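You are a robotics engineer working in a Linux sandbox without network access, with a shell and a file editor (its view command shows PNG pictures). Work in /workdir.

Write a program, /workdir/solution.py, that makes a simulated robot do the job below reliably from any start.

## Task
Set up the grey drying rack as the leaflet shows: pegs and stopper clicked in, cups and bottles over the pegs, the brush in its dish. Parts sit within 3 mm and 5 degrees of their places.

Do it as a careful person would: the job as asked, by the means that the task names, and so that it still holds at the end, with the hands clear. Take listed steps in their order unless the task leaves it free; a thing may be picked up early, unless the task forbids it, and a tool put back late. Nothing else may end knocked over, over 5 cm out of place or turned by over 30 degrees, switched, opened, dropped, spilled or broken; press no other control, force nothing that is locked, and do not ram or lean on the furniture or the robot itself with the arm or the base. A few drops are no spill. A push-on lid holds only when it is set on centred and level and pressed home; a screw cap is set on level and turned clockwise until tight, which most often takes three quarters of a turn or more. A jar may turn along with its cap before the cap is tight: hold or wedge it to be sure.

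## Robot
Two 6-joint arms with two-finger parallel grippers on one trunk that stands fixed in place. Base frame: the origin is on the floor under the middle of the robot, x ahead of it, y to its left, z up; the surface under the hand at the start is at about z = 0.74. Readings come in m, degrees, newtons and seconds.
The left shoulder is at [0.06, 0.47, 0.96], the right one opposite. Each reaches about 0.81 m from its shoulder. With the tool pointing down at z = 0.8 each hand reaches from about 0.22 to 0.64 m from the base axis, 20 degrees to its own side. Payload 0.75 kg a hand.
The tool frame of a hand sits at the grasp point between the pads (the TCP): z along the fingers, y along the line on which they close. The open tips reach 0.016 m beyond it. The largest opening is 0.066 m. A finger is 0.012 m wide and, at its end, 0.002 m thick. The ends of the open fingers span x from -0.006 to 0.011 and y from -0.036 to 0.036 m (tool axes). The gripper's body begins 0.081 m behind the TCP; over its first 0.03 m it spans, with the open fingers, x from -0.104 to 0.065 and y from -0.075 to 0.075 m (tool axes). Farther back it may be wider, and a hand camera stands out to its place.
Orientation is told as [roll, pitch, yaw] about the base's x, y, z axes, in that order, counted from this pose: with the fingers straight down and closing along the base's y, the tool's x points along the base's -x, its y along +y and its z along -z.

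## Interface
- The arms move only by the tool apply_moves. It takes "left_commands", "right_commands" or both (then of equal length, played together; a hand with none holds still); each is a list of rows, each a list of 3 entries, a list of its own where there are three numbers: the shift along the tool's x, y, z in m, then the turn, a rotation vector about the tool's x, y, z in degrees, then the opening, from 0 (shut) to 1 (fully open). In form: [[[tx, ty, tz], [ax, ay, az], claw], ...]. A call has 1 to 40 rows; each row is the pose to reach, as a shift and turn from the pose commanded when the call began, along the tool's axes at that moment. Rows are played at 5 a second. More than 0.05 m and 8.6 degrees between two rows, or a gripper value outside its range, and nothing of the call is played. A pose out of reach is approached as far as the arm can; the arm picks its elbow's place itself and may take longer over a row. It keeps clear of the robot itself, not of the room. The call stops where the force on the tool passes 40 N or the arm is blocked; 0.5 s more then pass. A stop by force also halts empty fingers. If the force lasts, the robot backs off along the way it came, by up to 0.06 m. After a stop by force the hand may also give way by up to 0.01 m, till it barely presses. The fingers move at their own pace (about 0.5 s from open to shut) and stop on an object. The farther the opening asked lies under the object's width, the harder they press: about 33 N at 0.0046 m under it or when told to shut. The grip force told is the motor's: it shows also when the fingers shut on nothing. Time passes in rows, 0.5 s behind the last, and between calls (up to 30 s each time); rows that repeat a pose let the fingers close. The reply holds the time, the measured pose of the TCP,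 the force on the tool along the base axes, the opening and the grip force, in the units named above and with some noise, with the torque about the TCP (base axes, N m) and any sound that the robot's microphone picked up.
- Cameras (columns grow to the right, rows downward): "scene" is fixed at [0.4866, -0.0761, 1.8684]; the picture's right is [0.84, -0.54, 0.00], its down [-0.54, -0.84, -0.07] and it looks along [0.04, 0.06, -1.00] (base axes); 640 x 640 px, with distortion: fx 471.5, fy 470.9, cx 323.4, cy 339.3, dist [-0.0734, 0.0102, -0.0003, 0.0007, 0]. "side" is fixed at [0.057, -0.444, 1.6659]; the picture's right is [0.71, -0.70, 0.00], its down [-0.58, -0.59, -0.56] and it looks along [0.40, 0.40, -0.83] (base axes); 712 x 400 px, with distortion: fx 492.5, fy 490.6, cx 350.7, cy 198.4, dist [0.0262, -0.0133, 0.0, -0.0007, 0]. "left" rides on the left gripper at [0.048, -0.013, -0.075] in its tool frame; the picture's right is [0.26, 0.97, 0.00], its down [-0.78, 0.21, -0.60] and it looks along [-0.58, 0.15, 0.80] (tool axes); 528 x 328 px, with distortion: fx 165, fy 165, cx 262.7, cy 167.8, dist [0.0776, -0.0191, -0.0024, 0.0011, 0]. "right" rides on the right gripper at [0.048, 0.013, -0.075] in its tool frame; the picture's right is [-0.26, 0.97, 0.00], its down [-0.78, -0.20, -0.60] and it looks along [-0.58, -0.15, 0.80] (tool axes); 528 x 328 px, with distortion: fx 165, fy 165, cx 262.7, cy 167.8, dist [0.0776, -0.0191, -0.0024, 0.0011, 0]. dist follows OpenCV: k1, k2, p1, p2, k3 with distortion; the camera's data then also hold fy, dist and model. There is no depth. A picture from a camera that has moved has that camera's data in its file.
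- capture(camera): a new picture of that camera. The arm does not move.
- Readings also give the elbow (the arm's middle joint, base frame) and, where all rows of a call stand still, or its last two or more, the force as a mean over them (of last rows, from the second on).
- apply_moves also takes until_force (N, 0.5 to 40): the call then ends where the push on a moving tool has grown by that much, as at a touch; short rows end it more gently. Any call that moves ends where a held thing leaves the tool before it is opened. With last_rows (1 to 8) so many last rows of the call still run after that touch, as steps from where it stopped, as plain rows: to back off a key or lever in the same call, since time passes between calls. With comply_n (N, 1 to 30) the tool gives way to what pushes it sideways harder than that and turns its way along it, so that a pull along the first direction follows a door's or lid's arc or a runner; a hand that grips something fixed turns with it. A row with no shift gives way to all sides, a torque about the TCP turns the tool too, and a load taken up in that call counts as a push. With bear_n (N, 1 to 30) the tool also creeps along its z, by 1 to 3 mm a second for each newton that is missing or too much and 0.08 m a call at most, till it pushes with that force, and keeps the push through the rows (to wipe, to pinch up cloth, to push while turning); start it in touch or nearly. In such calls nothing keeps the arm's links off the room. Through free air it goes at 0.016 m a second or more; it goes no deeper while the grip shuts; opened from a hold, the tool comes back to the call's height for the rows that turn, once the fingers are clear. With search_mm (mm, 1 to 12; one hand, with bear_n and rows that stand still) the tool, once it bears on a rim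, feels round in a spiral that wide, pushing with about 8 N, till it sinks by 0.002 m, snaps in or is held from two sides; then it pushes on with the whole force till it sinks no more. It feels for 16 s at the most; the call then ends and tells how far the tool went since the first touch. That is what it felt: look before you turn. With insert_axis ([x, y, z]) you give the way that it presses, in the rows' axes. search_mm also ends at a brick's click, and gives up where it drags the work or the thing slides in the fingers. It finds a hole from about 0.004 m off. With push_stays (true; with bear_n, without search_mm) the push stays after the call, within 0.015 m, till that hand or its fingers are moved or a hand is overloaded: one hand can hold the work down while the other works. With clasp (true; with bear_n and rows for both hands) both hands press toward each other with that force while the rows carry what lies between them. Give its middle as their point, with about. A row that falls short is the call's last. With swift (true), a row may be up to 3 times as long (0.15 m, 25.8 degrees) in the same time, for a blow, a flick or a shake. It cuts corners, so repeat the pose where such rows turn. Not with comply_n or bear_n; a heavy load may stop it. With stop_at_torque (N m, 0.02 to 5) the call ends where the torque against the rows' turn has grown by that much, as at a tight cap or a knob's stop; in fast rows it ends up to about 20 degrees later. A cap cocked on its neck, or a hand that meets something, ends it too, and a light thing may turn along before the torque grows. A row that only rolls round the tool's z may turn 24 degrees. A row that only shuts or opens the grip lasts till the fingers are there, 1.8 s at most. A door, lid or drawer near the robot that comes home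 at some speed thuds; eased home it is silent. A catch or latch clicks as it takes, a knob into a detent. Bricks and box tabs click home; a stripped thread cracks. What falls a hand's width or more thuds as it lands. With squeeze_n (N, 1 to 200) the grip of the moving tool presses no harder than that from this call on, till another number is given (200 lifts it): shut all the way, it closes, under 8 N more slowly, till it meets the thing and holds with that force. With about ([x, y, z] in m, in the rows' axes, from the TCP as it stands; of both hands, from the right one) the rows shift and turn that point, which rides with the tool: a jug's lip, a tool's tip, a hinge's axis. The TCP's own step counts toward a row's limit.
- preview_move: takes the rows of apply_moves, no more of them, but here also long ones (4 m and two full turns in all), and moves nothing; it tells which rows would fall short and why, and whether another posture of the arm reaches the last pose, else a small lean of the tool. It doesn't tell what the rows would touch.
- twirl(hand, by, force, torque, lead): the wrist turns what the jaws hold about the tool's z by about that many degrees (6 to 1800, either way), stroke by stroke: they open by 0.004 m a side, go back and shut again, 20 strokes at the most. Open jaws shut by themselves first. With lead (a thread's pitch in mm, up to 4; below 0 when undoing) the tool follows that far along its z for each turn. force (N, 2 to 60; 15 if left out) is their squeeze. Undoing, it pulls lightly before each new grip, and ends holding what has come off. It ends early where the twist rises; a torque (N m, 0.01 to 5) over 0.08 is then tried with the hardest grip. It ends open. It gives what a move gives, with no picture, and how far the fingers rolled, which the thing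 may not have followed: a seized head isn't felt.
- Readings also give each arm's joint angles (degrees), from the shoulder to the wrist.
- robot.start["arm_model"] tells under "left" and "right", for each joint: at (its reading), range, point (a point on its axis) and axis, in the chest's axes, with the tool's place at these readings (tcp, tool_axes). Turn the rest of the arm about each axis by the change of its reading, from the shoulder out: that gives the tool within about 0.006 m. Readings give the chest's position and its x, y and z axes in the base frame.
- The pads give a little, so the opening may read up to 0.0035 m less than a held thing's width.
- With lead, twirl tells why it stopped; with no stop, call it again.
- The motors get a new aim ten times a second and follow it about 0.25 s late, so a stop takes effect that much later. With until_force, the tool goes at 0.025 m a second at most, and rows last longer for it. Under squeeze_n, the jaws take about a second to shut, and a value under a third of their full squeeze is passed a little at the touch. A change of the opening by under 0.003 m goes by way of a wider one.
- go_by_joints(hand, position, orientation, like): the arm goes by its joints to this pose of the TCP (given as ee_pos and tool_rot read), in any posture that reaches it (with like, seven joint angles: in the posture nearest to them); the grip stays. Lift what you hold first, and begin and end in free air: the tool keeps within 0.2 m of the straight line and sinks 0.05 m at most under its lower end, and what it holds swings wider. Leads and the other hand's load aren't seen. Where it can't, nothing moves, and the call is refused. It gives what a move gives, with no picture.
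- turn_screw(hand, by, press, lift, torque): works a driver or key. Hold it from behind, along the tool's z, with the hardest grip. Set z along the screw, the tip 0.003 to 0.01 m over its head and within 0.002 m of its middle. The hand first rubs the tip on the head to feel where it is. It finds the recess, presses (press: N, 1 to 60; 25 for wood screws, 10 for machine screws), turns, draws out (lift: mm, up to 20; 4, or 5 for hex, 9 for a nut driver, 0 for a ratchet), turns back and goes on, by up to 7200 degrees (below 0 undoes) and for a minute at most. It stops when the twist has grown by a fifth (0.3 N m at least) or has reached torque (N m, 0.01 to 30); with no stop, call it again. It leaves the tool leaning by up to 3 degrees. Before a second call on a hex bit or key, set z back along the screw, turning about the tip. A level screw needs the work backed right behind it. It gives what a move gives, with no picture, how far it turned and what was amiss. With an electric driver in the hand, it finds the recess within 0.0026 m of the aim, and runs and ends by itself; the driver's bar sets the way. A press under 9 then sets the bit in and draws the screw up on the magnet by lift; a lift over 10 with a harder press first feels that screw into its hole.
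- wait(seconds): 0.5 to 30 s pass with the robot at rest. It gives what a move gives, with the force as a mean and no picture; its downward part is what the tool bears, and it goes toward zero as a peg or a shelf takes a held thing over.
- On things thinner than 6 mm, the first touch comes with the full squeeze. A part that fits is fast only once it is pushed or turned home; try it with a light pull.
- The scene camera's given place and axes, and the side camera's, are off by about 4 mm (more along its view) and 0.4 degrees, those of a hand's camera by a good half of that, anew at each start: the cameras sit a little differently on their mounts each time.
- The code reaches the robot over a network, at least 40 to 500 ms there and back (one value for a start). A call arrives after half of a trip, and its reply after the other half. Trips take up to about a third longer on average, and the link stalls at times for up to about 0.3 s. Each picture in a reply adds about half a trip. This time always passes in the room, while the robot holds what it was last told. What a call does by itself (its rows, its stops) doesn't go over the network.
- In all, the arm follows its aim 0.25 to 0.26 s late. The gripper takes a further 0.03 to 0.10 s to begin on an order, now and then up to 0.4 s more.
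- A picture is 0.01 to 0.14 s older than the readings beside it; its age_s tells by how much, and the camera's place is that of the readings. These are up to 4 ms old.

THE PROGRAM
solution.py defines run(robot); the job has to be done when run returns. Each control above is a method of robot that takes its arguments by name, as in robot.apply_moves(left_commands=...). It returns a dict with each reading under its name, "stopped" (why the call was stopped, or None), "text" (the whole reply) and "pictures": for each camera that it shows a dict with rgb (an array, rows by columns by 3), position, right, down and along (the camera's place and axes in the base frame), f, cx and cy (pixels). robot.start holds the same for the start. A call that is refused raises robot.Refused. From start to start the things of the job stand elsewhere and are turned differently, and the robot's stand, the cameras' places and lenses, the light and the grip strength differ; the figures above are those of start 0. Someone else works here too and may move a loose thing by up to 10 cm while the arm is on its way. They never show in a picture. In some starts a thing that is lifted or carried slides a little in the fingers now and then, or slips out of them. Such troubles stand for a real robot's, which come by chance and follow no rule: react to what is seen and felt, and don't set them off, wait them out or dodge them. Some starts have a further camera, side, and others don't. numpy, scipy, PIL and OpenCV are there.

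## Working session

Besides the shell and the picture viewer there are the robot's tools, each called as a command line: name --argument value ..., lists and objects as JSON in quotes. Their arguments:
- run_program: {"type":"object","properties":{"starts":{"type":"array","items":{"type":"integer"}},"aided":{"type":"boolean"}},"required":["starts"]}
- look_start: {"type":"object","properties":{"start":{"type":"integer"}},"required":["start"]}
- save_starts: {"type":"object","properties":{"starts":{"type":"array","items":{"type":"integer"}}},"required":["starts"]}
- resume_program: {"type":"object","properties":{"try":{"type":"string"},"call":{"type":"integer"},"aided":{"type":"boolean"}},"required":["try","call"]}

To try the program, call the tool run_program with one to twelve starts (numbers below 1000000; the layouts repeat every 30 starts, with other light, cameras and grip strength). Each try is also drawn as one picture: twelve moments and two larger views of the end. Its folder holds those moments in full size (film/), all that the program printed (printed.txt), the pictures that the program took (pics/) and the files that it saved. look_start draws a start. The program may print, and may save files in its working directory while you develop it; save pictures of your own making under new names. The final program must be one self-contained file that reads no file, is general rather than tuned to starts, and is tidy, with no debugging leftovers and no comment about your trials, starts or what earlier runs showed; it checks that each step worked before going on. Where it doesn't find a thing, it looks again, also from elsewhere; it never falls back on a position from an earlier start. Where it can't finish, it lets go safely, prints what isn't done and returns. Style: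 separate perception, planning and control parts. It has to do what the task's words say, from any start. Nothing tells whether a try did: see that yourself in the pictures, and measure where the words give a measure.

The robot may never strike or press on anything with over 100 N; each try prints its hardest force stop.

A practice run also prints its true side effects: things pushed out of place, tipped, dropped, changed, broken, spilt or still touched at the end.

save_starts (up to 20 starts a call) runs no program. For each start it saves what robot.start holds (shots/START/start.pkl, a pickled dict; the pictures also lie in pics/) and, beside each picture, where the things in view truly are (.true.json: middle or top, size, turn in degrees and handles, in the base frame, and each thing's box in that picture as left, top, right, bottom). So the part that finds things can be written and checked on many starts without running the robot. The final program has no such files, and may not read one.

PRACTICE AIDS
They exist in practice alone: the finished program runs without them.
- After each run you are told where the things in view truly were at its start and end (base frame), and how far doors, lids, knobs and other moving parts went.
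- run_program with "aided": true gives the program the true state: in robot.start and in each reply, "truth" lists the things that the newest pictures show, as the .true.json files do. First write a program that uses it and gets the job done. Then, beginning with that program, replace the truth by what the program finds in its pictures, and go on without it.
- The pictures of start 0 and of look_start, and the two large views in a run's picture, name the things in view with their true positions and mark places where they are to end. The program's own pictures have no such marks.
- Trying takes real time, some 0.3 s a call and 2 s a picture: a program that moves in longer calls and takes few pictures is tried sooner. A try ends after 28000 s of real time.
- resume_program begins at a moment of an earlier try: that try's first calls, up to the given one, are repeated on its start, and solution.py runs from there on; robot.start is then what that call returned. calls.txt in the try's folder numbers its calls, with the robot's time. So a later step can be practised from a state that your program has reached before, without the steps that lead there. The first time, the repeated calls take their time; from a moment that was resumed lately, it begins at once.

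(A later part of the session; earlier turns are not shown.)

```bash
cd /workdir && cat src/45_skills.py
```

```text
# ----------------------------------------------------------------------------
# Skills: single actions, each guided and checked by the cameras
# ----------------------------------------------------------------------------

class Trouble(Exception):
    """A step has not worked."""


class Load:
    """A part in a hand; grip is its pose in the tool's frame, and source the place it came from."""

    def __init__(self, plan, shape, grip, source):
        self.plan, self.arm, self.shape, self.grip, self.source = plan, plan.arm, shape, grip, source

    def tool_for(self, foot, azimuth):
        """The tool's pose that stands the part upright on a foot point."""
        R = tool_axes(azimuth, self.plan.tilt)
        R = rot_between(R @ self.grip.axis, UP) @ R
        return Pose(foot - R @ self.grip.p, R)

    def is_held(self):
        return self.arm.gap > 0.5 * self.shape.grip_width

    def points(self):
        return np.vstack([hand_points(self.arm.gap), self.grip.apply(solid_points(self.shape))])


class Skills:
    def __init__(self, rig, world):
        self.rig, self.world = rig, world
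        self.load = None

    # --- moving about

    @staticmethod
    def rest_pose(arm):
        return Pose([0.25, 0.42 * arm.sign, 0.98], tool_axes(0, 0))

    def move(self, arm, *waypoints, speed=FAST):
        stopped = self.rig.move(arm, *waypoints, speed=speed)
        if stopped:
            raise Trouble(f"the {arm.side} arm {stopped}")

    def travel(self, arm, goal):
        """Go to a pose over all that stands in the way, the other arm having made room."""
        for other in self.rig.arms:
            if other is not arm:
                self.park(other)
        self.cross(arm, goal)

    def cross(self, arm, goal):
        points = self.load.points() if self.load and self.load.arm is arm else hand_points(arm.gap)
        self.move(arm, *plan_route(arm, arm.pose, goal, points, TABLE_Z + 0.035, self.world.obstacles()))

    def park(self, arm):
        if np.linalg.norm(arm.pose.p - self.rest_pose(arm).p) > 0.04:
            self.cross(arm, self.rest_pose(arm))

    def open(self, arm):
        if arm.opening < 1:
            self.rig.set_gap(arm, FULL_GAP)

    # --- calibration

    def find_fingers(self, arm):
        """Measure where the camera sits on the hand, from the open fingers against the bare table."""
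        self.open(arm)
        for y in (0.3, 0.2, 0.4):
            self.travel(arm, Pose([0.27, y * arm.sign, 0.9], tool_axes(0, -10)))
            view = View(self.rig.picture(arm.side), arm.calibration.stated_mount)
            fit = fit_pose(view, lambda pose: finger_marks(view, pose, arm.gap), Pose(), [0.003] * 3 + [1e-5] * 3, 8, (5, 3, 2))
            note("fingers", mm(fit.pose.p), fit.support)  # DEV
            if fit.good(0.6):
                arm.calibration.mount = arm.calibration.stated_mount.shifted(-fit.pose.p)
                return

    def calibrate(self, arm):
        """Look at the bare rack from several sides, to learn where the arm truly is."""
        world, balances = self.world, []
        calibration = arm.calibration = arm.calibration.afresh()
        for x, y, z, azimuth, tilt in ((-0.12, 0.06, 0.88, 0, 0), (-0.09, 0.10, 0.86, -40, 5), (-0.14, 0.05, 0.84, 0, 30),
                                       (-0.06, 0.05, 0.86, -45, 35), (-0.20, -0.04, 0.83, -30, 25),
                                       (-0.07, 0.13, 0.85, -70, 20), (-0.22, 0.12, 0.82, -20, 20),
                                       (-0.04, 0.03, 0.81, -45, 45)):
            goal = Pose([world.rack.p[0] + x, y * arm.sign, z], tool_axes(azimuth * arm.sign, tilt))
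            self.travel(arm, within_reach(arm, goal))
            view = self.rig.hand_view(arm)
            if len(calibration.sightings) < 3:
                view.pose = aim_at_studs(view, world.rack.apply(np.c_[STUDS, np.full(len(STUDS), 0.007)])) or view.pose
            spread = [0.005] * 3 + [0.02] * 3
            fit = fit_pose(view, lambda pose: rack_marks(view, pose, world.on_rack(), ribs=False), world.rack, spread, 6, (4, 3))
            fit = fit_pose(view, lambda pose: rack_marks(view, pose, world.on_rack()), world.rack, spread, 0, (3, 2, 2), fit.pose)
            note("cal", arm.side, pstr(world.rack.step_to(fit.pose)), "%.2f" % fit.support, fit.count)  # DEV
            if fit.good(0.6, 80):
                calibration.learn(arm.q, view.pose, fit, world.rack, np.zeros(6))
                balances.append(grey_balance(view, fit.pose))
        self.park(arm)
        before = world.rack
        self.locate_rack()
        if np.linalg.norm(world.rack.p - before.p) > 0.003 or len(balances) < 5:
            raise Trouble(f"the {arm.side} hand's camera cannot make out the rack")
        world.rack = before
        self.rig.gains[arm.side] = np.median(balances, 0)

    def centre_on_arms(self):
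        """What both calibrations put down to the arms' bases is the scene camera's error: move it there."""
        shift = np.mean([arm.calibration.base for arm in self.rig.arms], 0) * [1, 1, 0]
        for arm in self.rig.arms:
            arm.calibration.base[:] -= shift
        self.rig.scene_shift -= shift
        self.world.rack = self.world.rack.shifted(-shift)

    # --- looking

    def locate_rack(self):
        """Find the rack afresh in a scene picture, which is handed back."""
        world, view = self.world, self.rig.scene_view()
        fits = [fit_rack(view, guess, world.on_rack(), 0.01, 3, ribs=False)
                for guess in (world.rack, find_rack(view, world.on_rack())) if guess]
        fit = max(fits, key=lambda fit: fit.support, default=Fit(None))
        note("rack located", [(mm(fit.pose.p), round(fit.pose.yaw, 1), round(fit.support, 2)) for fit in fits])  # DEV
        if not fit.good(0.5):
            raise Trouble("the rack cannot be made out")
        world.rack = lying_flat(fit.pose)
        return view

    def look_for(self, shape):
        """The loose parts of a kind; if none is seen, it looks again with the hands away, then from the hands."""
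        rig, world = self.rig, self.world
        world.survey(rig.scene_view())
        if not world.loose_of(shape):
            for arm in rig.arms:
                self.park(arm)
            world.survey(rig.scene_view())
        for arm in rig.arms:
            for x, y, azimuth, tilt in ((0.24, 0.36, 0, -10), (0.52, 0.36, 0, 10), (0.26, 0.1, -60, 0), (0.45, 0.13, -30, 15)):
                if not world.loose_of(shape):
                    self.travel(arm, within_reach(arm, Pose([x, y * arm.sign, 0.96], tool_axes(azimuth * arm.sign, tilt))))
                    world.survey(rig.hand_view(arm), adding=True)
        if not world.loose_of(shape):
            raise Trouble(f"the {shape.name} is not in sight")
        return world.loose_of(shape)

    def sight_rack(self, view, doubt, hiding=()):
        """Refine the rack's place from a hand's picture if it shows enough of it, some things hiding a part."""
        world = self.world
        cover = cover_of(view, world.loose_things() + list(hiding), 3)
        if sum(map(len, rack_marks(view, world.rack, world.on_rack(), cover))) < 60:
            note("rack out of sight")  # DEV
            return
        fit = fit_rack(view, world.rack, world.on_rack(), doubt, int(4 + 600 * doubt), cover)
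        note("rack seen", pstr(lying_flat(world.rack).step_to(fit.pose)), "%.2f" % fit.support, fit.count)  # DEV
        shot("rack", view, rack_marks(view, fit.pose, world.on_rack(), cover))  # DEV
        if not fit.good(0.5, 25):
            raise Trouble("the rack is not where it was")
        world.rack = fit.pose

    def sight_standing(self, arm, thing, doubt, search):
        """Refine a standing thing's place from a hand's picture; tell by how much it has changed."""
        view, shape = self.rig.hand_view(arm), thing.shape
        cover = cover_before(view, thing.pose, self.world.obstacles(thing))
        fit = fit_standing(view, shape, thing.pose, doubt, search, cover)
        note("take", shape.name, mm(fit.pose.p - thing.pose.p), "%.2f" % fit.support, fit.count)  # DEV
        shot("take", view, [solid_marks(view, shape, fit.pose, cover)])  # DEV
        if not fit.good(0.45, 20):
            raise Trouble(f"the {shape.name} is not where it was")
        change, thing.pose = np.linalg.norm(fit.pose.p - thing.pose.p), fit.pose
        return change

    def sight_load(self):
        """Measure how the held part sits in the fingers, where it may have slid; the picture is handed back."""
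        load = self.load
        arm, shape = load.arm, load.shape
        if not load.is_held():
            raise Trouble(f"the {shape.name} is not in the hand")
        view, tool = self.rig.hand_view(arm), arm.pose
        guess = tool @ load.grip
        cover = cover_before(view, guess, [item for item in self.world.obstacles() if item[0] in (DISH, RING)])
        fit = fit_solid(view, shape, guess, [0.0015, 0.0015, 0.002, 0.02, 0.02, 1e-4], 4, cover)
        if not fit.good(0.8, 20):
            slides = [tool.R @ [x, 0, z] for x in (0, -0.006, 0.006) for z in (0, -0.005, 0.005, 0.011)]
            slid = fit_solid(view, shape, guess, [0.003] * 3 + [0.08, 0.08, 1e-4], 6, cover, slides)
            fit = slid if slid.support > fit.support + 0.12 else fit
        note("held", pstr(guess.step_to(fit.pose)), "%.2f" % fit.support, fit.count, "gap", mm(arm.gap))  # DEV
        shot("held", view, [solid_marks(view, shape, fit.pose, cover)])  # DEV
        if fit.good(0.45, 20):
            load.grip = tool.inverse() @ fit.pose
        return view

    def inspect(self, thing, plan):
        """Measure a part that stands on the rack, from where a plan would grip it; give its fit on the rack."""
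        world, arm, shape = self.world, plan.arm, thing.shape
        post = backed_off(grasp_pose(shape, thing.pose.p, plan.put_azimuth, plan.tilt), stand_off(shape, plan.tilt))
        if np.linalg.norm(arm.pose.step_to(post) * [1, 1, 1, 0.1, 0.1, 0.1]) > 0.02:
            self.travel(arm, post)
        view, seat = self.rig.hand_view(arm), world.rack.inverse() @ thing.pose
        self.sight_rack(view, 0.003, [(shape, thing.pose.raised(0.003))])
        place = world.rack @ Pose(seat.p)
        cover = cover_before(view, place, world.obstacles(thing))
        fit = fit_solid(view, shape, place, [0.003, 0.003, 0.0003, 1e-4, 1e-4, 1e-4], 6, cover)
        askew = fit_solid(view, shape, place, [0.003, 0.003, 0.003, 0.06, 0.06, 1e-4], 8, cover, np.outer([0, 0.004, 0.008], UP))
        note("inspect", shape.name, pstr(place.step_to(fit.pose)), "%.2f" % fit.support, "| free", pstr(place.step_to(askew.pose)), "%.2f" % askew.support)  # DEV
        if askew.support > fit.support + 0.15:
            fit = askew
        shot("result", view, [solid_marks(view, shape, fit.pose, cover)])  # DEV
        thing.pose, fit.pose = fit.pose, world.rack.inverse() @ fit.pose
        return fit

    # --- taking and putting

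    def take(self, thing, plan):
        """Grip a standing thing."""
        rig, arm, shape = self.rig, plan.arm, thing.shape
        back = stand_off(shape, plan.tilt)

        def grasp():
            return grasp_pose(shape, thing.pose.p, plan.take_azimuth, plan.tilt)

        self.open(arm)
        self.travel(arm, backed_off(grasp(), back))
        if self.sight_standing(arm, thing, 0.01, 14) > 0.006:
            self.move(arm, backed_off(grasp(), back), speed=STEADY)
            self.sight_standing(arm, thing, 0.005, 8)
        play = (FULL_GAP - shape.grip_width) / 2
        rig.settle(arm, backed_off(grasp(), back), max(play / 4, 0.0015), 0.005)
        self.move(arm, backed_off(grasp(), 0.002), speed=SLOW)
        if self.sight_standing(arm, thing, 0.002, 5) > 0.005:
            raise Trouble(f"the {shape.name} has moved")
        rig.settle(arm, grasp(), 0.0014, 0.002, 3)
        note("at grasp", pstr(grasp().step_to(arm.pose)))  # DEV
        rig.set_gap(arm, 0.0)
        note("gap", mm(arm.gap), "expected", mm(shape.grip_width), pstr(grasp().step_to(arm.pose)))  # DEV
        if not -0.006 < arm.gap - shape.grip_width < 0.004:
            raise Trouble(f"the fingers have not closed on the {shape.name}")
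        grip = arm.pose.inverse() @ thing.pose
        grip.p[1] -= (grip.p + shape.grip_height * grip.axis)[1]
        self.world.loose.remove(thing)
        self.load = Load(plan, shape, grip, thing.pose.p)

    def lift_clear(self):
        """Lift the held part off the table, or clear of what it may stand over on the rack."""
        load = self.load
        foot = load.arm.pose.apply(load.grip.p)
        height = TRAY_Z + 0.02
        if self.world.over_rack(foot):
            height = TABLE_Z + RACK_FLOOR + WAY_IN[load.shape][0] + HOVER
        if foot[2] < height:
            self.move(load.arm, within_reach(load.arm, load.arm.pose.raised(height - foot[2])), speed=STEADY)

    def aim_at(self, seat, doubt):
        """Measure the held part against the rack; give the tool's pose that puts it on its seat."""
        load = self.load
        self.sight_rack(self.sight_load(), doubt, [(load.shape, load.arm.pose @ load.grip)])
        return load.tool_for(self.world.rack.apply(seat.p), load.plan.put_azimuth)

    def bring_over(self, seat):
        """Carry the held part over its seat and lower it until it is nearly there."""
        load = self.load
        arm, (lift, near) = load.arm, WAY_IN[load.shape]
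        self.travel(arm, load.tool_for(self.world.rack.apply(seat.p), load.plan.put_azimuth).raised(lift + HOVER))
        goal = self.aim_at(seat, 0.004)
        self.move(arm, Pose([*goal.p[:2], arm.pose.p[2]], goal.R), goal.raised(near), speed=2 * SLOW)

    def set_down(self, goal, across=0.0008):
        """Lower the held part until the tool is at goal, let go and draw back; the part is handed back."""
        rig, load = self.rig, self.load
        arm = load.arm
        rig.settle(arm, goal.raised(0.002), across, 0.0012)
        note("set down", pstr(goal.step_to(arm.pose)), force(arm))  # DEV
        if arm.pose.p[2] > goal.p[2] + 0.0015:
            rig.move(arm, goal.raised(0.0005), speed=SLOW, free=False)
            note("set down", pstr(goal.step_to(arm.pose)), force(arm))  # DEV
        if not load.is_held():
            raise Trouble(f"the {load.shape.name} is not in the hand")
        self.open(arm)
        note("released", pstr(goal.step_to(arm.pose)))  # DEV
        thing, self.load = Thing(load.shape, Pose(goal.apply(load.grip.p))), None
        self.world.loose.append(thing)
        self.move(arm, backed_off(arm.pose, stand_off(load.shape, load.plan.tilt)), speed=2 * SLOW)
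        return thing

    def put_on_table(self, foot, azimuth):
        load = self.load
        self.lift_clear()
        self.travel(load.arm, load.tool_for(foot, azimuth).raised(HOVER + 0.008))
        self.sight_load()
        self.set_down(load.tool_for(foot, azimuth), 0.004)

    def start_in(self, seat):
        """Push a held part that clicks in a little way onto its seat and let go; None if it does not go on."""
        rig, load = self.rig, self.load
        arm, started = load.arm, CLICK[load.shape][0]
        goal = self.aim_at(seat, 0.002)
        rig.settle(arm, goal.raised(WAY_IN[load.shape][1]), 0.001, 0.003)
        for depth in (0.0025, 0.0055, 0.0085):
            rig.bear_down(arm, goal.raised(started - depth), goal.p[2] + started)
            note("started", pstr(goal.step_to(arm.pose)), force(arm))  # DEV
            if not load.is_held():
                raise Trouble(f"the {load.shape.name} is not in the hand")
            if arm.pose.p[2] < goal.p[2] + started:
                rig.set_gap(arm, load.shape.grip_width + 0.009)
                thing, self.load = Thing(load.shape, self.world.rack @ seat), None
                self.world.loose.append(thing)
                return thing
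        self.move(arm, goal.raised(WAY_IN[load.shape][1] + 0.003), speed=SLOW)
        return None

    def press_home(self, shape, foot, plan, offset):
        """Press a started part in with the fingertips, on its flange or its top; give how high they stopped."""
        rig, arm, (started, ledge, gap) = self.rig, plan.arm, CLICK[shape]
        R = tool_axes(plan.put_azimuth, plan.tilt)
        home = Pose(foot + offset + ledge * UP - R @ TIP_CORNER, R)
        if arm.opening == 1:
            rig.set_gap(arm, shape.grip_width + 0.009)
        rig.settle(arm, home.raised(started + 0.005), 0.002, 0.003)
        rig.set_gap(arm, gap)
        bias = np.zeros(3)
        for depth in (-0.003, 0.002, 0.007, 0.011, 0.015, 0.019, 0.023):
            stopped = rig.bear_down(arm, home.raised(-depth).shifted(bias), min(arm.pose.p[2], home.p[2] + 0.007))
            miss = home.step_to(arm.pose)
            note("press", mm(depth), mm(bias), pstr(miss), force(arm), mm(arm.gap))  # DEV
            if stopped or rig.clicked or np.hypot(*miss[:2]) > 0.005 or miss[2] < -0.003:
                break
            bias[:2] -= 0.5 * miss[:2]
        rig.move(arm, home.raised(0.008), speed=2 * SLOW)
        self.open(arm)
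        self.move(arm, backed_off(grasp_pose(shape, foot, plan.put_azimuth, plan.tilt), stand_off(shape, plan.tilt)), speed=STEADY)
        return miss[2]

    # --- sliding the rack

    def draw_rack(self, goal):
        """Pinch the middle of the front rim and draw the rack to goal."""
        rig, world, arm = self.rig, self.world, self.rig.left

        def pinch(rack):
            R = tool_axes(rack.yaw - 90, 10)
            return Pose(rack.apply([0.002 - RACK_HALF[0], 0, 0.0015]) - R @ TIP_MIDDLE, R)

        rig.set_gap(arm, 0.02)
        self.travel(arm, pinch(world.rack).raised(0.025))
        self.sight_rack(rig.hand_view(arm), 0.004)
        rig.settle(arm, pinch(world.rack).raised(0.009), 0.003, 0.003)
        rig.settle(arm, pinch(world.rack), 0.003, 0.001)
        rig.set_gap(arm, 0.0)
        note("pinched", pstr(pinch(world.rack).step_to(arm.pose)), force(arm), mm(arm.gap))  # DEV
        lead = np.zeros(3)
        for _ in range(5):
            if arm.gap < 0.002:
                break
            rig.move(arm, pinch(goal).shifted(lead), speed=0.05, free=False)
            miss = (arm.pose.p - pinch(goal).p) * [1, 1, 0]
            note("draw", pstr(pinch(goal).step_to(arm.pose)), force(arm), mm(arm.gap))  # DEV
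            if np.linalg.norm(miss) < 0.005:
                break
            lead = np.clip(lead - 0.9 * miss, -0.06, 0.06)
        rig.move(arm, arm.pose, speed=SLOW, free=False)
        rig.set_gap(arm, 0.014)
        self.move(arm, arm.pose.raised(0.04), speed=STEADY)
        self.open(arm)
        self.park(arm)
        self.locate_rack()

    def push_rack(self, goal):
        """Push the rack to goal, with both shut hands against its front wall."""
        rig, world = self.rig, self.world

        def against(arm, rack, gap=0.0):
            y, azimuth, finger = (0.079, -45, 0.0105) if arm is rig.left else (-0.115, 75, 0.008)
            R = tool_axes(azimuth, 0)
            return Pose(rack.apply([-RACK_HALF[0] - finger - gap, y, -0.007]) - R @ TIP_MIDDLE, R)

        for arm in rig.arms:
            rig.set_gap(arm, 0.0)
            self.cross(arm, against(arm, world.rack, 0.007).raised(0.03))
            rig.settle(arm, against(arm, world.rack, 0.007), 0.003, 0.002)
        leads = {arm: np.zeros(3) for arm in rig.arms}
        count = 1 + int(np.linalg.norm(goal.p - world.rack.p) / 0.03)
        for rack in between(world.rack, goal, np.arange(count + 1) / count) + [goal]:
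            rig.move_together({arm: [against(arm, rack).shifted(leads[arm])] for arm in rig.arms}, SLOW, False)
            for arm in rig.arms:
                miss = arm.pose.p - against(arm, rack).p
                note("push", arm.side, mm(leads[arm]), pstr(against(arm, rack).step_to(arm.pose)), force(arm))  # DEV
                leads[arm] = np.clip(leads[arm] - 0.7 * miss, [-0.06, -0.04, -0.01], [0.06, 0.04, 0.01])
        rig.move_together({arm: [arm.pose.shifted([-0.02, 0, 0]), arm.pose.shifted([-0.04, 0.03 * arm.sign, 0.06])]
                           for arm in rig.arms}, STEADY)
        world.rack = goal
        for arm in rig.arms:
            self.park(arm)
        self.locate_rack()
```

```bash
cd /workdir && cat src/50_job.py; cat dev/devlib.py dev/build.py dev/lib0.py dev/ed.py
```

```text
# ----------------------------------------------------------------------------
# The job
# ----------------------------------------------------------------------------

WORK_PLACE = Pose([0.39, -0.005, TABLE_Z + RACK_FLOOR])
MIDDLE_SPOTS = [(0.29, y) for y in (0.0, -0.04, 0.04, -0.07, 0.07)]
SIDE_SPOTS = [(0.31, 0.29), (0.31, 0.39), (0.26, 0.26), (0.33, 0.48)]
TOLERANCES = (0.0016, 0.0018, 0.002, 0.0023)
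TRIES = 6


class Job:
    def __init__(self, robot):
        self.rig, self.world = Rig(robot), World()
        self.skills = Skills(self.rig, self.world)
        self.rack_home = None

    def do(self):
        if self.rack_home: return self.go_on()  # DEV
        self.get_ready()
        checkpoint(self, "ready")  # DEV
        for shape in (DISH, BRUSH):
            self.persist(self.ferry, shape)
        self.go_on()  # DEV

    def go_on(self):  # DEV
        self.assemble()
        report(self, "assembled")  # DEV
        self.check_all()
        checkpoint(self, "checked")  # DEV
        report(self, "checked")  # DEV
        self.persist(self.return_rack)
        report(self, "returned")  # DEV

    # --- when things go wrong

    def persist(self, step, *arguments):
        """Do a step, clearing up and trying again if it goes wrong."""
        for tries_left in range(TRIES - 1, -1, -1):
            try:
                return step(*arguments)
            except Trouble as trouble:
                note("TROUBLE", trouble)  # DEV
                print("trouble:", trouble)  # DEV
                if not tries_left:
                    raise
                self.recover()

    def recover(self):
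        """Free the hands, take them out of the way and find the rack and the parts again."""
        for _ in range(3):
            try:
                self.free_hands()
                self.world.survey(self.skills.locate_rack())
                return
            except Trouble as trouble:
                note("TROUBLE in recovery", trouble)  # DEV
                continue

    def free_hands(self):
        skills, load = self.skills, self.skills.load
        if load and load.is_held():
            places = [load.source] * (not self.world.over_rack(load.source)) + self.side_spots(load.shape, load.arm)
            for foot in places:
                way = best_azimuth(load.arm, load.shape, foot, load.plan.tilt, 0.03, self.world.obstacles())
                if way:
                    skills.put_on_table(foot, way[1])
                    break
            else:
                skills.put_on_table(load.source, load.plan.take_azimuth)
        skills.load = None
        for arm in self.rig.arms:
            if arm.pose.p[2] < 0.9:
                skills.open(arm)
                skills.move(arm, backed_off(arm.pose, 0.04), speed=STEADY)
            skills.park(arm)
            skills.open(arm)

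    # --- getting ready

    def get_ready(self):
        rig, skills = self.rig, self.skills
        for arm in rig.arms:
            rig.go_by_joints(arm, skills.rest_pose(arm))
        self.persist(self.first_look)
        for arm in rig.arms:
            self.persist(skills.find_fingers, arm)
            self.persist(skills.calibrate, arm)
        skills.centre_on_arms()
        self.rack_home = self.world.rack

    def first_look(self):
        view = self.skills.locate_rack()
        self.rig.gains["scene"] = grey_balance(view, self.world.rack)
        self.world.survey(self.rig.scene_view())

    def choose(self, things, targets, lift, arms):
        """Of some things the one easiest to bring to one of some foot points: (thing, target, plan)."""
        best = None
        for thing, target in ((thing, target) for thing in things for target in targets):
            plan = plan_transfer(arms, thing.shape, thing.pose.p, target, lift, self.world.obstacles(thing))
            if plan and (not best or plan.cost < best[2].cost):
                best = thing, target, plan
            if best and best[2].cost < 2:
                break
        if not best:
            raise Trouble(f"there is no way to move the {things[0].shape.name}")
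        note("PLAN", best[0].shape.name, mm(best[0].pose.p), best[2].arm.side, best[2].tilt, round(best[2].take_azimuth), round(best[2].put_azimuth), "cost %.1f" % best[2].cost)  # DEV
        return best

    def side_spots(self, shape, arm):
        return free_spots(shape, [(x, y * arm.sign) for x, y in SIDE_SPOTS], self.world.loose_things())

    def set_aside(self, thing, spots, arm):
        thing, foot, plan = self.choose([thing], spots, 0.03, [arm])
        self.skills.take(thing, plan)
        self.skills.put_on_table(foot, plan.put_azimuth)

    def ferry(self, shape):
        """Pass a part across the table to the right arm, which alone can reach its place on the rack."""
        rig = self.rig
        for _ in range(4):
            thing = self.skills.look_for(shape)[0]
            if thing.pose.p[1] < -0.2:
                return
            if thing.pose.p[1] > 0.1:
                self.set_aside(thing, free_spots(shape, MIDDLE_SPOTS, self.world.loose_things(thing)), rig.left)
            else:
                self.set_aside(thing, self.side_spots(shape, rig.right), rig.right)
        raise Trouble(f"the {shape.name} cannot be brought across")

    def fetch_rack(self):
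        """Draw the rack to where both arms reach all of it, first taking things out of its way."""
        world, rig = self.world, self.rig
        world.survey(rig.scene_view())
        for thing in list(world.loose):
            if in_way_of_rack(thing.shape, thing.pose, world.rack, WORK_PLACE):
                arm = rig.left if thing.shape in CLICK else rig.right
                self.set_aside(thing, self.side_spots(thing.shape, arm), arm)
        self.skills.draw_rack(WORK_PLACE)
        if np.linalg.norm(world.rack.p - WORK_PLACE.p) > 0.025:
            raise Trouble("the rack has not come along")

    # --- fitting the parts

    def assemble(self):
        while self.world.steps_left():
            checkpoint(self, "step %d" % len(self.world.fitted))  # DEV
            self.persist(self.fit_part, *self.world.steps_left()[0])

    def fit_part(self, shape, seat):
        world, skills = self.world, self.skills
        if np.linalg.norm(world.rack.p - WORK_PLACE.p) > 0.025 and all(part in CLICK for part, _ in world.fitted):
            self.fetch_rack()
        foot = world.rack.apply(seat.p)
        for thing in world.loose_of(shape):
            if shape not in CLICK and np.linalg.norm((thing.pose.p - foot)[:2]) < 0.006:
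                return self.set_right(thing, seat, None, TOLERANCES[2:])
        thing, _, plan = self.choose(skills.look_for(shape), [foot], WAY_IN[shape][0] + HOVER, self.rig.arms)
        skills.take(thing, plan)
        skills.lift_clear()
        skills.bring_over(seat)
        if shape in CLICK:
            self.click_in(shape, seat, plan)
        else:
            self.set_right(skills.set_down(skills.aim_at(seat, 0.002)), seat, plan, TOLERANCES)

    def click_in(self, shape, seat, plan):
        world, skills = self.world, self.skills
        self.rig.clicked = False
        thing = skills.start_in(seat) or skills.start_in(seat) or skills.start_in(seat)
        if not thing:
            raise Trouble(f"the {shape.name} does not go on")
        offset = np.zeros(3)
        for _ in range(4):
            height = skills.press_home(shape, world.rack.apply(seat.p), plan, offset)
            if not self.rig.clicked:
                fit = skills.inspect(thing, plan)
                if not fit.good(0.4, 20):
                    raise Trouble(f"the {shape.name} is not on its place")
                offset = -0.003 * unit(thing.pose.axis * [1, 1, 0])
            if self.rig.clicked or (abs(height) < 0.001 and fit.pose.lean < 1 and np.linalg.norm(fit.pose.p - seat.p) < 0.001):
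                return world.fit(thing, seat)
        raise Trouble(f"the {shape.name} does not click in")

    def set_right(self, thing, seat, plan, tolerances):
        """Check a part that stands at its seat, and shift it until it sits right."""
        world, skills, shape = self.world, self.skills, thing.shape
        if not plan or plan.tilt > 30 or shape.height > 0.1:
            plan = self.choose([thing], [thing.pose.p], 0.005, self.rig.arms)[2]
        for tolerance in tolerances:
            fit = skills.inspect(thing, plan)
            note("RESULT", shape.name, mm(fit.pose.p - seat.p), "lean %.1f" % fit.pose.lean)  # DEV
            if not fit.good(0.4, 20):
                raise Trouble(f"the {shape.name} is not on its place")
            miss = fit.pose.p - seat.p
            if np.hypot(*miss[:2]) < tolerance and miss[2] < 0.002 and fit.pose.lean < 3:
                return world.fit(thing, Pose([*fit.pose.p[:2], seat.p[2]]))
            skills.take(thing, Transfer(0, plan.arm, plan.tilt, [plan.put_azimuth] * 2))
            skills.move(plan.arm, plan.arm.pose.raised(0.005), speed=SLOW)
            thing = skills.set_down(skills.aim_at(seat, 0.0015))
        raise Trouble(f"the {shape.name} does not sit right")

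    def check_all(self):
        """Look once more at each part that only stands on the rack, in case a later one has shifted it."""
        world = self.world
        for shape, seat in [(shape, seat) for shape, seat in world.fitted if shape not in CLICK and shape is not DISH]:
            world.unfit(shape, seat)
            self.assemble()

    def return_rack(self):
        self.skills.push_rack(Pose(self.rack_home.p - [0.01, 0, 0], rot_z(self.rack_home.yaw / 2)))
        if np.linalg.norm(self.world.rack.p - self.rack_home.p) > 0.035:
            raise Trouble("the rack is not back in its place")


def run(robot):
    robot = spy(robot)  # DEV
    job = Job(robot)
    job = resumed(job)  # DEV
    try:
        job.do()
    except Trouble as trouble:
        job.recover()
        print(f"Stopped, because {trouble}.")
        print("Not done:", ", ".join(shape.name for shape, _ in job.world.steps_left()) or "putting the rack back")
import pickle, time, os
np.set_printoptions(precision=2, suppress=True, linewidth=220)
class Spy:
    """Wraps the robot: counts calls, logs replies."""
    def __init__(s, robot): s.r=robot; s.start=robot.start; s.Refused=robot.Refused; s.n=0; s.last=robot.start
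    def __getattr__(s, name):
        def call(**kw):
            rep=getattr(s.r,name)(**kw); s.n+=1
            if name=='capture' and 'truth' in rep:
                with open('truth.jsonl','a') as f: print(json.dumps([s.n,rep['truth']]),file=f)
            if name!='capture':
                s.last=rep
                extra=[l for l in rep['text'].split('\n') if not l.startswith(('clock','left_','right_','chest','left joints','right joints','stops so far'))]
                if extra or rep['stopped']: note('   reply',name,rep['stopped'],extra)
            return rep
        return call
_LOG=[]; _SPY=[None]
def note(*a):
    if not _LOG: _LOG.append(open('log.txt','w'))
    s=_SPY[0]
    print('%4d %6.1f'%(s.n,s.last['clock']) if s else '',*a,file=_LOG[0],flush=True)
def spy(robot):
    _SPY[0]=Spy(robot); return _SPY[0]
def mm(v): return (np.asarray(v)*1000).round(1)
def pstr(step): return '%s %s'%(mm(step[:3]),np.degrees(step[3:]).round(1))
def force(arm): return _SPY[0].last[arm.side+'_wrist_force']
def shot(name,view,groups,sc=2):
    im=cv2.resize((255*np.clip(view.rgb/255,0,1)**.75).astype(np.uint8)[...,::-1],None,fx=sc,fy=sc,interpolation=cv2.INTER_CUBIC)
    for m in groups:
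        if not len(m): continue
        o,t=m.measure(view,2)
        for p,oo,tt in zip(m.pixels,o,t): cv2.circle(im,tuple(np.rint((p+0.5)*sc-0.5).astype(int)),1,(0,220,0) if abs(oo)<0.9 and tt>0.15 else (0,0,255),-1)
    if view.width==528: im=im[::-1,::-1].copy()
    cv2.putText(im,'%d %s'%(_SPY[0].n,name),(5,22),0,0.7,(0,255,255),2)
    os.makedirs('shots',exist_ok=True); cv2.imwrite('shots/%04d_%s.jpg'%(_SPY[0].n,name.replace(' ','_')),im,[1,85])

class _P(pickle.Pickler):
    def persistent_id(s,o):
        if isinstance(o,Spy): return ('spy',)
        if isinstance(o,(type,Shape)):
            for k,v in globals().items():
                if v is o: return ('g',k)
class _U(pickle.Unpickler):
    def persistent_load(s,i): return _SPY[0] if i[0]=='spy' else globals()[i[1]]
def checkpoint(job,name=''):
    os.makedirs('ck',exist_ok=True); _P(open('ck/%d.pkl'%_SPY[0].n,'wb')).dump(job); note('CHECKPOINT',_SPY[0].n,name)
def restore(robot,run,n):
    spy(robot).n=n
    return _U(open('/workdir/runs/%s/ck/%d.pkl'%(run,n),'rb')).load()

def record(arm):
    l=_SPY[0].last
    with open('statics.txt','a') as f: print(_SPY[0].n,arm.sign,*arm.q,*arm.aim,*l[arm.side+'_wrist_force'],*l[arm.side+'_ft_torque'],file=f)

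RESUME=None
def resumed(job):
    if not RESUME: return job
    _SPY[0].n=RESUME[1]
    return _U(open('/workdir/runs/%s/ck/%d.pkl'%RESUME,'rb')).load()


import json
def truth_errors(things):
    """Errors of parts in the rack's frame, from a truth list."""
    rack=[t for t in things if 'rack' in t['name']]
    if not rack: return 'no rack'
    R=Pose([*rack[0]['centre'][:2],0],rot_z(rack[0]['yaw']+90)); seats=np.array([p for _,p in LEAFLET])[:,:2]
    near=lambda t,R:(lambda d:d[np.argmin(np.linalg.norm(d,axis=1))])(R.inverse().apply(t['centre'])[:2]-seats)
    pegs=[t for t in things if 'peg' in t['name'] and np.linalg.norm(near(t,R))<0.006]
    for _ in range(3):
        if len(pegs)>2:
            x=least_squares(lambda x:np.r_[np.ravel([near(t,R.nudged(np.r_[x[:2],0,0,0,x[2]])) for t in pegs]),(R.p[:2]+x[:2]-rack[0]['centre'][:2])],np.zeros(3)).x
            R=R.nudged(np.r_[x[:2],0,0,0,x[2]])
    return 'rack %s %.1f | '%(mm(R.p[:2]),R.yaw)+' '.join('%s%s%s'%(t['name'].split()[0][:3],mm(near(t,R)),'' if not t['tilt'] else 'T%d'%t['tilt']) for t in things if 'rack' not in t['name'] and t not in pegs)
def report(job,name):
    if 'truth' not in _SPY[0].start: return
    for a in job.rig.arms: job.skills.park(a)
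    t=truth_errors(_SPY[0].capture(camera='scene')['truth']); note('TRUTH',name,t)
import glob,sys,re
# build.py final | build.py dev [extra.py]
mode=sys.argv[1]
parts=[open(f).read().rstrip('\n')+'\n' for f in sorted(glob.glob('/workdir/src/*.py'))]
if mode=='final':
    out='\n\n'.join(parts); out='\n'.join(l for l in out.split('\n') if not l.endswith('# DEV'))
    out=re.sub(r'\n{4,}','\n\n\n',out)
else:
    out='\n\n'.join(parts[:1]+[open('/workdir/dev/devlib.py').read()]+parts[1:]+[open(f).read() if f.endswith('.py') else 'RESUME=(%r,%s)'%tuple(f.split('@')) for f in sys.argv[2:]])
compile(out,'solution.py','exec'); open('/workdir/solution.py','w').write(out); print(out.count('\n'),'lines')
import numpy as np, cv2, pickle, json, glob
from scipy.spatial.transform import Rotation
from scipy.optimize import least_squares
np.set_printoptions(precision=2,suppress=True,linewidth=200)
EDGE_NOISE=1.0
for f in sorted(glob.glob('/workdir/src/*.py')): exec(compile(open(f).read(),f,'exec'))
def start(s): return pickle.load(open(f'/workdir/shots/{s}/start.pkl','rb'))
def truth(s):
    th={}
    for f in glob.glob(f'/workdir/shots/{s}/pics/*.true.json'):
        for t in json.load(open(f))['things']: th[(t['name'],tuple(t['centre']))]=t
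    return list(th.values())
def draw(view,groups,sc=3,box=None,gamma=0.7,dots=None):
    im=(255*np.clip(view.rgb/255,0,1)**gamma).astype(np.uint8)[...,::-1]
    im=cv2.resize(im,None,fx=sc,fy=sc,interpolation=cv2.INTER_CUBIC)
    cs,_=cv2.findContours(cv2.resize(view.blind,None,fx=sc,fy=sc,interpolation=cv2.INTER_NEAREST),cv2.RETR_LIST,cv2.CHAIN_APPROX_SIMPLE); cv2.drawContours(im,cs,-1,(255,0,255),1)
    for m in groups:
        if not len(m): continue
        o,t=m.measure(view,2)
        for p,oo,tt in zip(m.pixels,o,t):
            cv2.circle(im,tuple(np.rint((p+0.5)*sc-0.5).astype(int)),1,(0,255,0) if abs(oo)<0.7 and tt>0.15 else (0,0,255),-1)
    if box is not None: im=im[max(0,int(box[1]*sc)):int(box[3]*sc),max(0,int(box[0]*sc)):int(box[2]*sc)]
    return im
def tile(ims,cols):
    H=max(i.shape[0] for i in ims);W=max(i.shape[1] for i in ims)
    ims=[cv2.copyMakeBorder(i,0,H-i.shape[0],0,W-i.shape[1],cv2.BORDER_CONSTANT) for i in ims]
    while len(ims)%cols: ims.append(np.zeros_like(ims[0]))
    return np.vstack([np.hstack(ims[i:i+cols]) for i in range(0,len(ims),cols)])
def load(path):
    d=json.load(open(path+'.json')); d['rgb']=cv2.imread(path+'.png')[...,::-1]; return d
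class _U(pickle.Unpickler):
    def persistent_load(s,i): return None if i[0]=='spy' else globals()[i[1]]
def restore(run,n): return _U(open('/workdir/runs/%s/ck/%d.pkl'%(run,n),'rb')).load()
def note(*a): print(*a)
def mm(v): return (np.asarray(v)*1000).round(1)
def pstr(step): return '%s %s'%(mm(step[:3]),np.degrees(step[3:]).round(1))
def shot(*a): pass
def pic_of(run,call):
    """picture file taken by capture call number `call`"""
    caps=[int(l.split()[0]) for l in open(f'/workdir/runs/{run}/calls.txt') if 'capture' in l]
    fs=sorted({f[:-5] for f in glob.glob(f'/workdir/runs/{run}/pics/*.json') if not f.split('/')[-1].startswith('000') and 'true' not in f},key=lambda f:int(f.split('/')[-1].split('_')[0]))
    return fs[caps.index(call)]
def view_at(job,run,call,gap=0.066):
    f=pic_of(run,call); p=load(f)
    if f.endswith('scene'): return View(p,gains=job.rig.gains['scene'])
    arm=job.rig.left if f.endswith('left') else job.rig.right
    job.rig.picture=lambda c:p; arm.gap=gap; arm.q=arm.chain.rest.copy()
    return job.rig.hand_view(arm)
def sub(path,old,new,count=1):
    p='/workdir/src/'+path if not path.startswith('/') else path
    s=open(p).read(); assert s.count(old)>=1,('MISSING',path,old[:70]); assert count!=1 or s.count(old)==1,('MANY',path,old[:70])
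    open(p,'w').write(s.replace(old,new))
def cut(path,first,after,new):
    """replace from `first` up to (not including) `after`; after=None: to the end"""
    p='/workdir/src/'+path; s=open(p).read(); i=s.index(first); j=len(s) if after is None else s.index(after,i+1)
    open(p,'w').write(s[:i]+new+s[j:])
```

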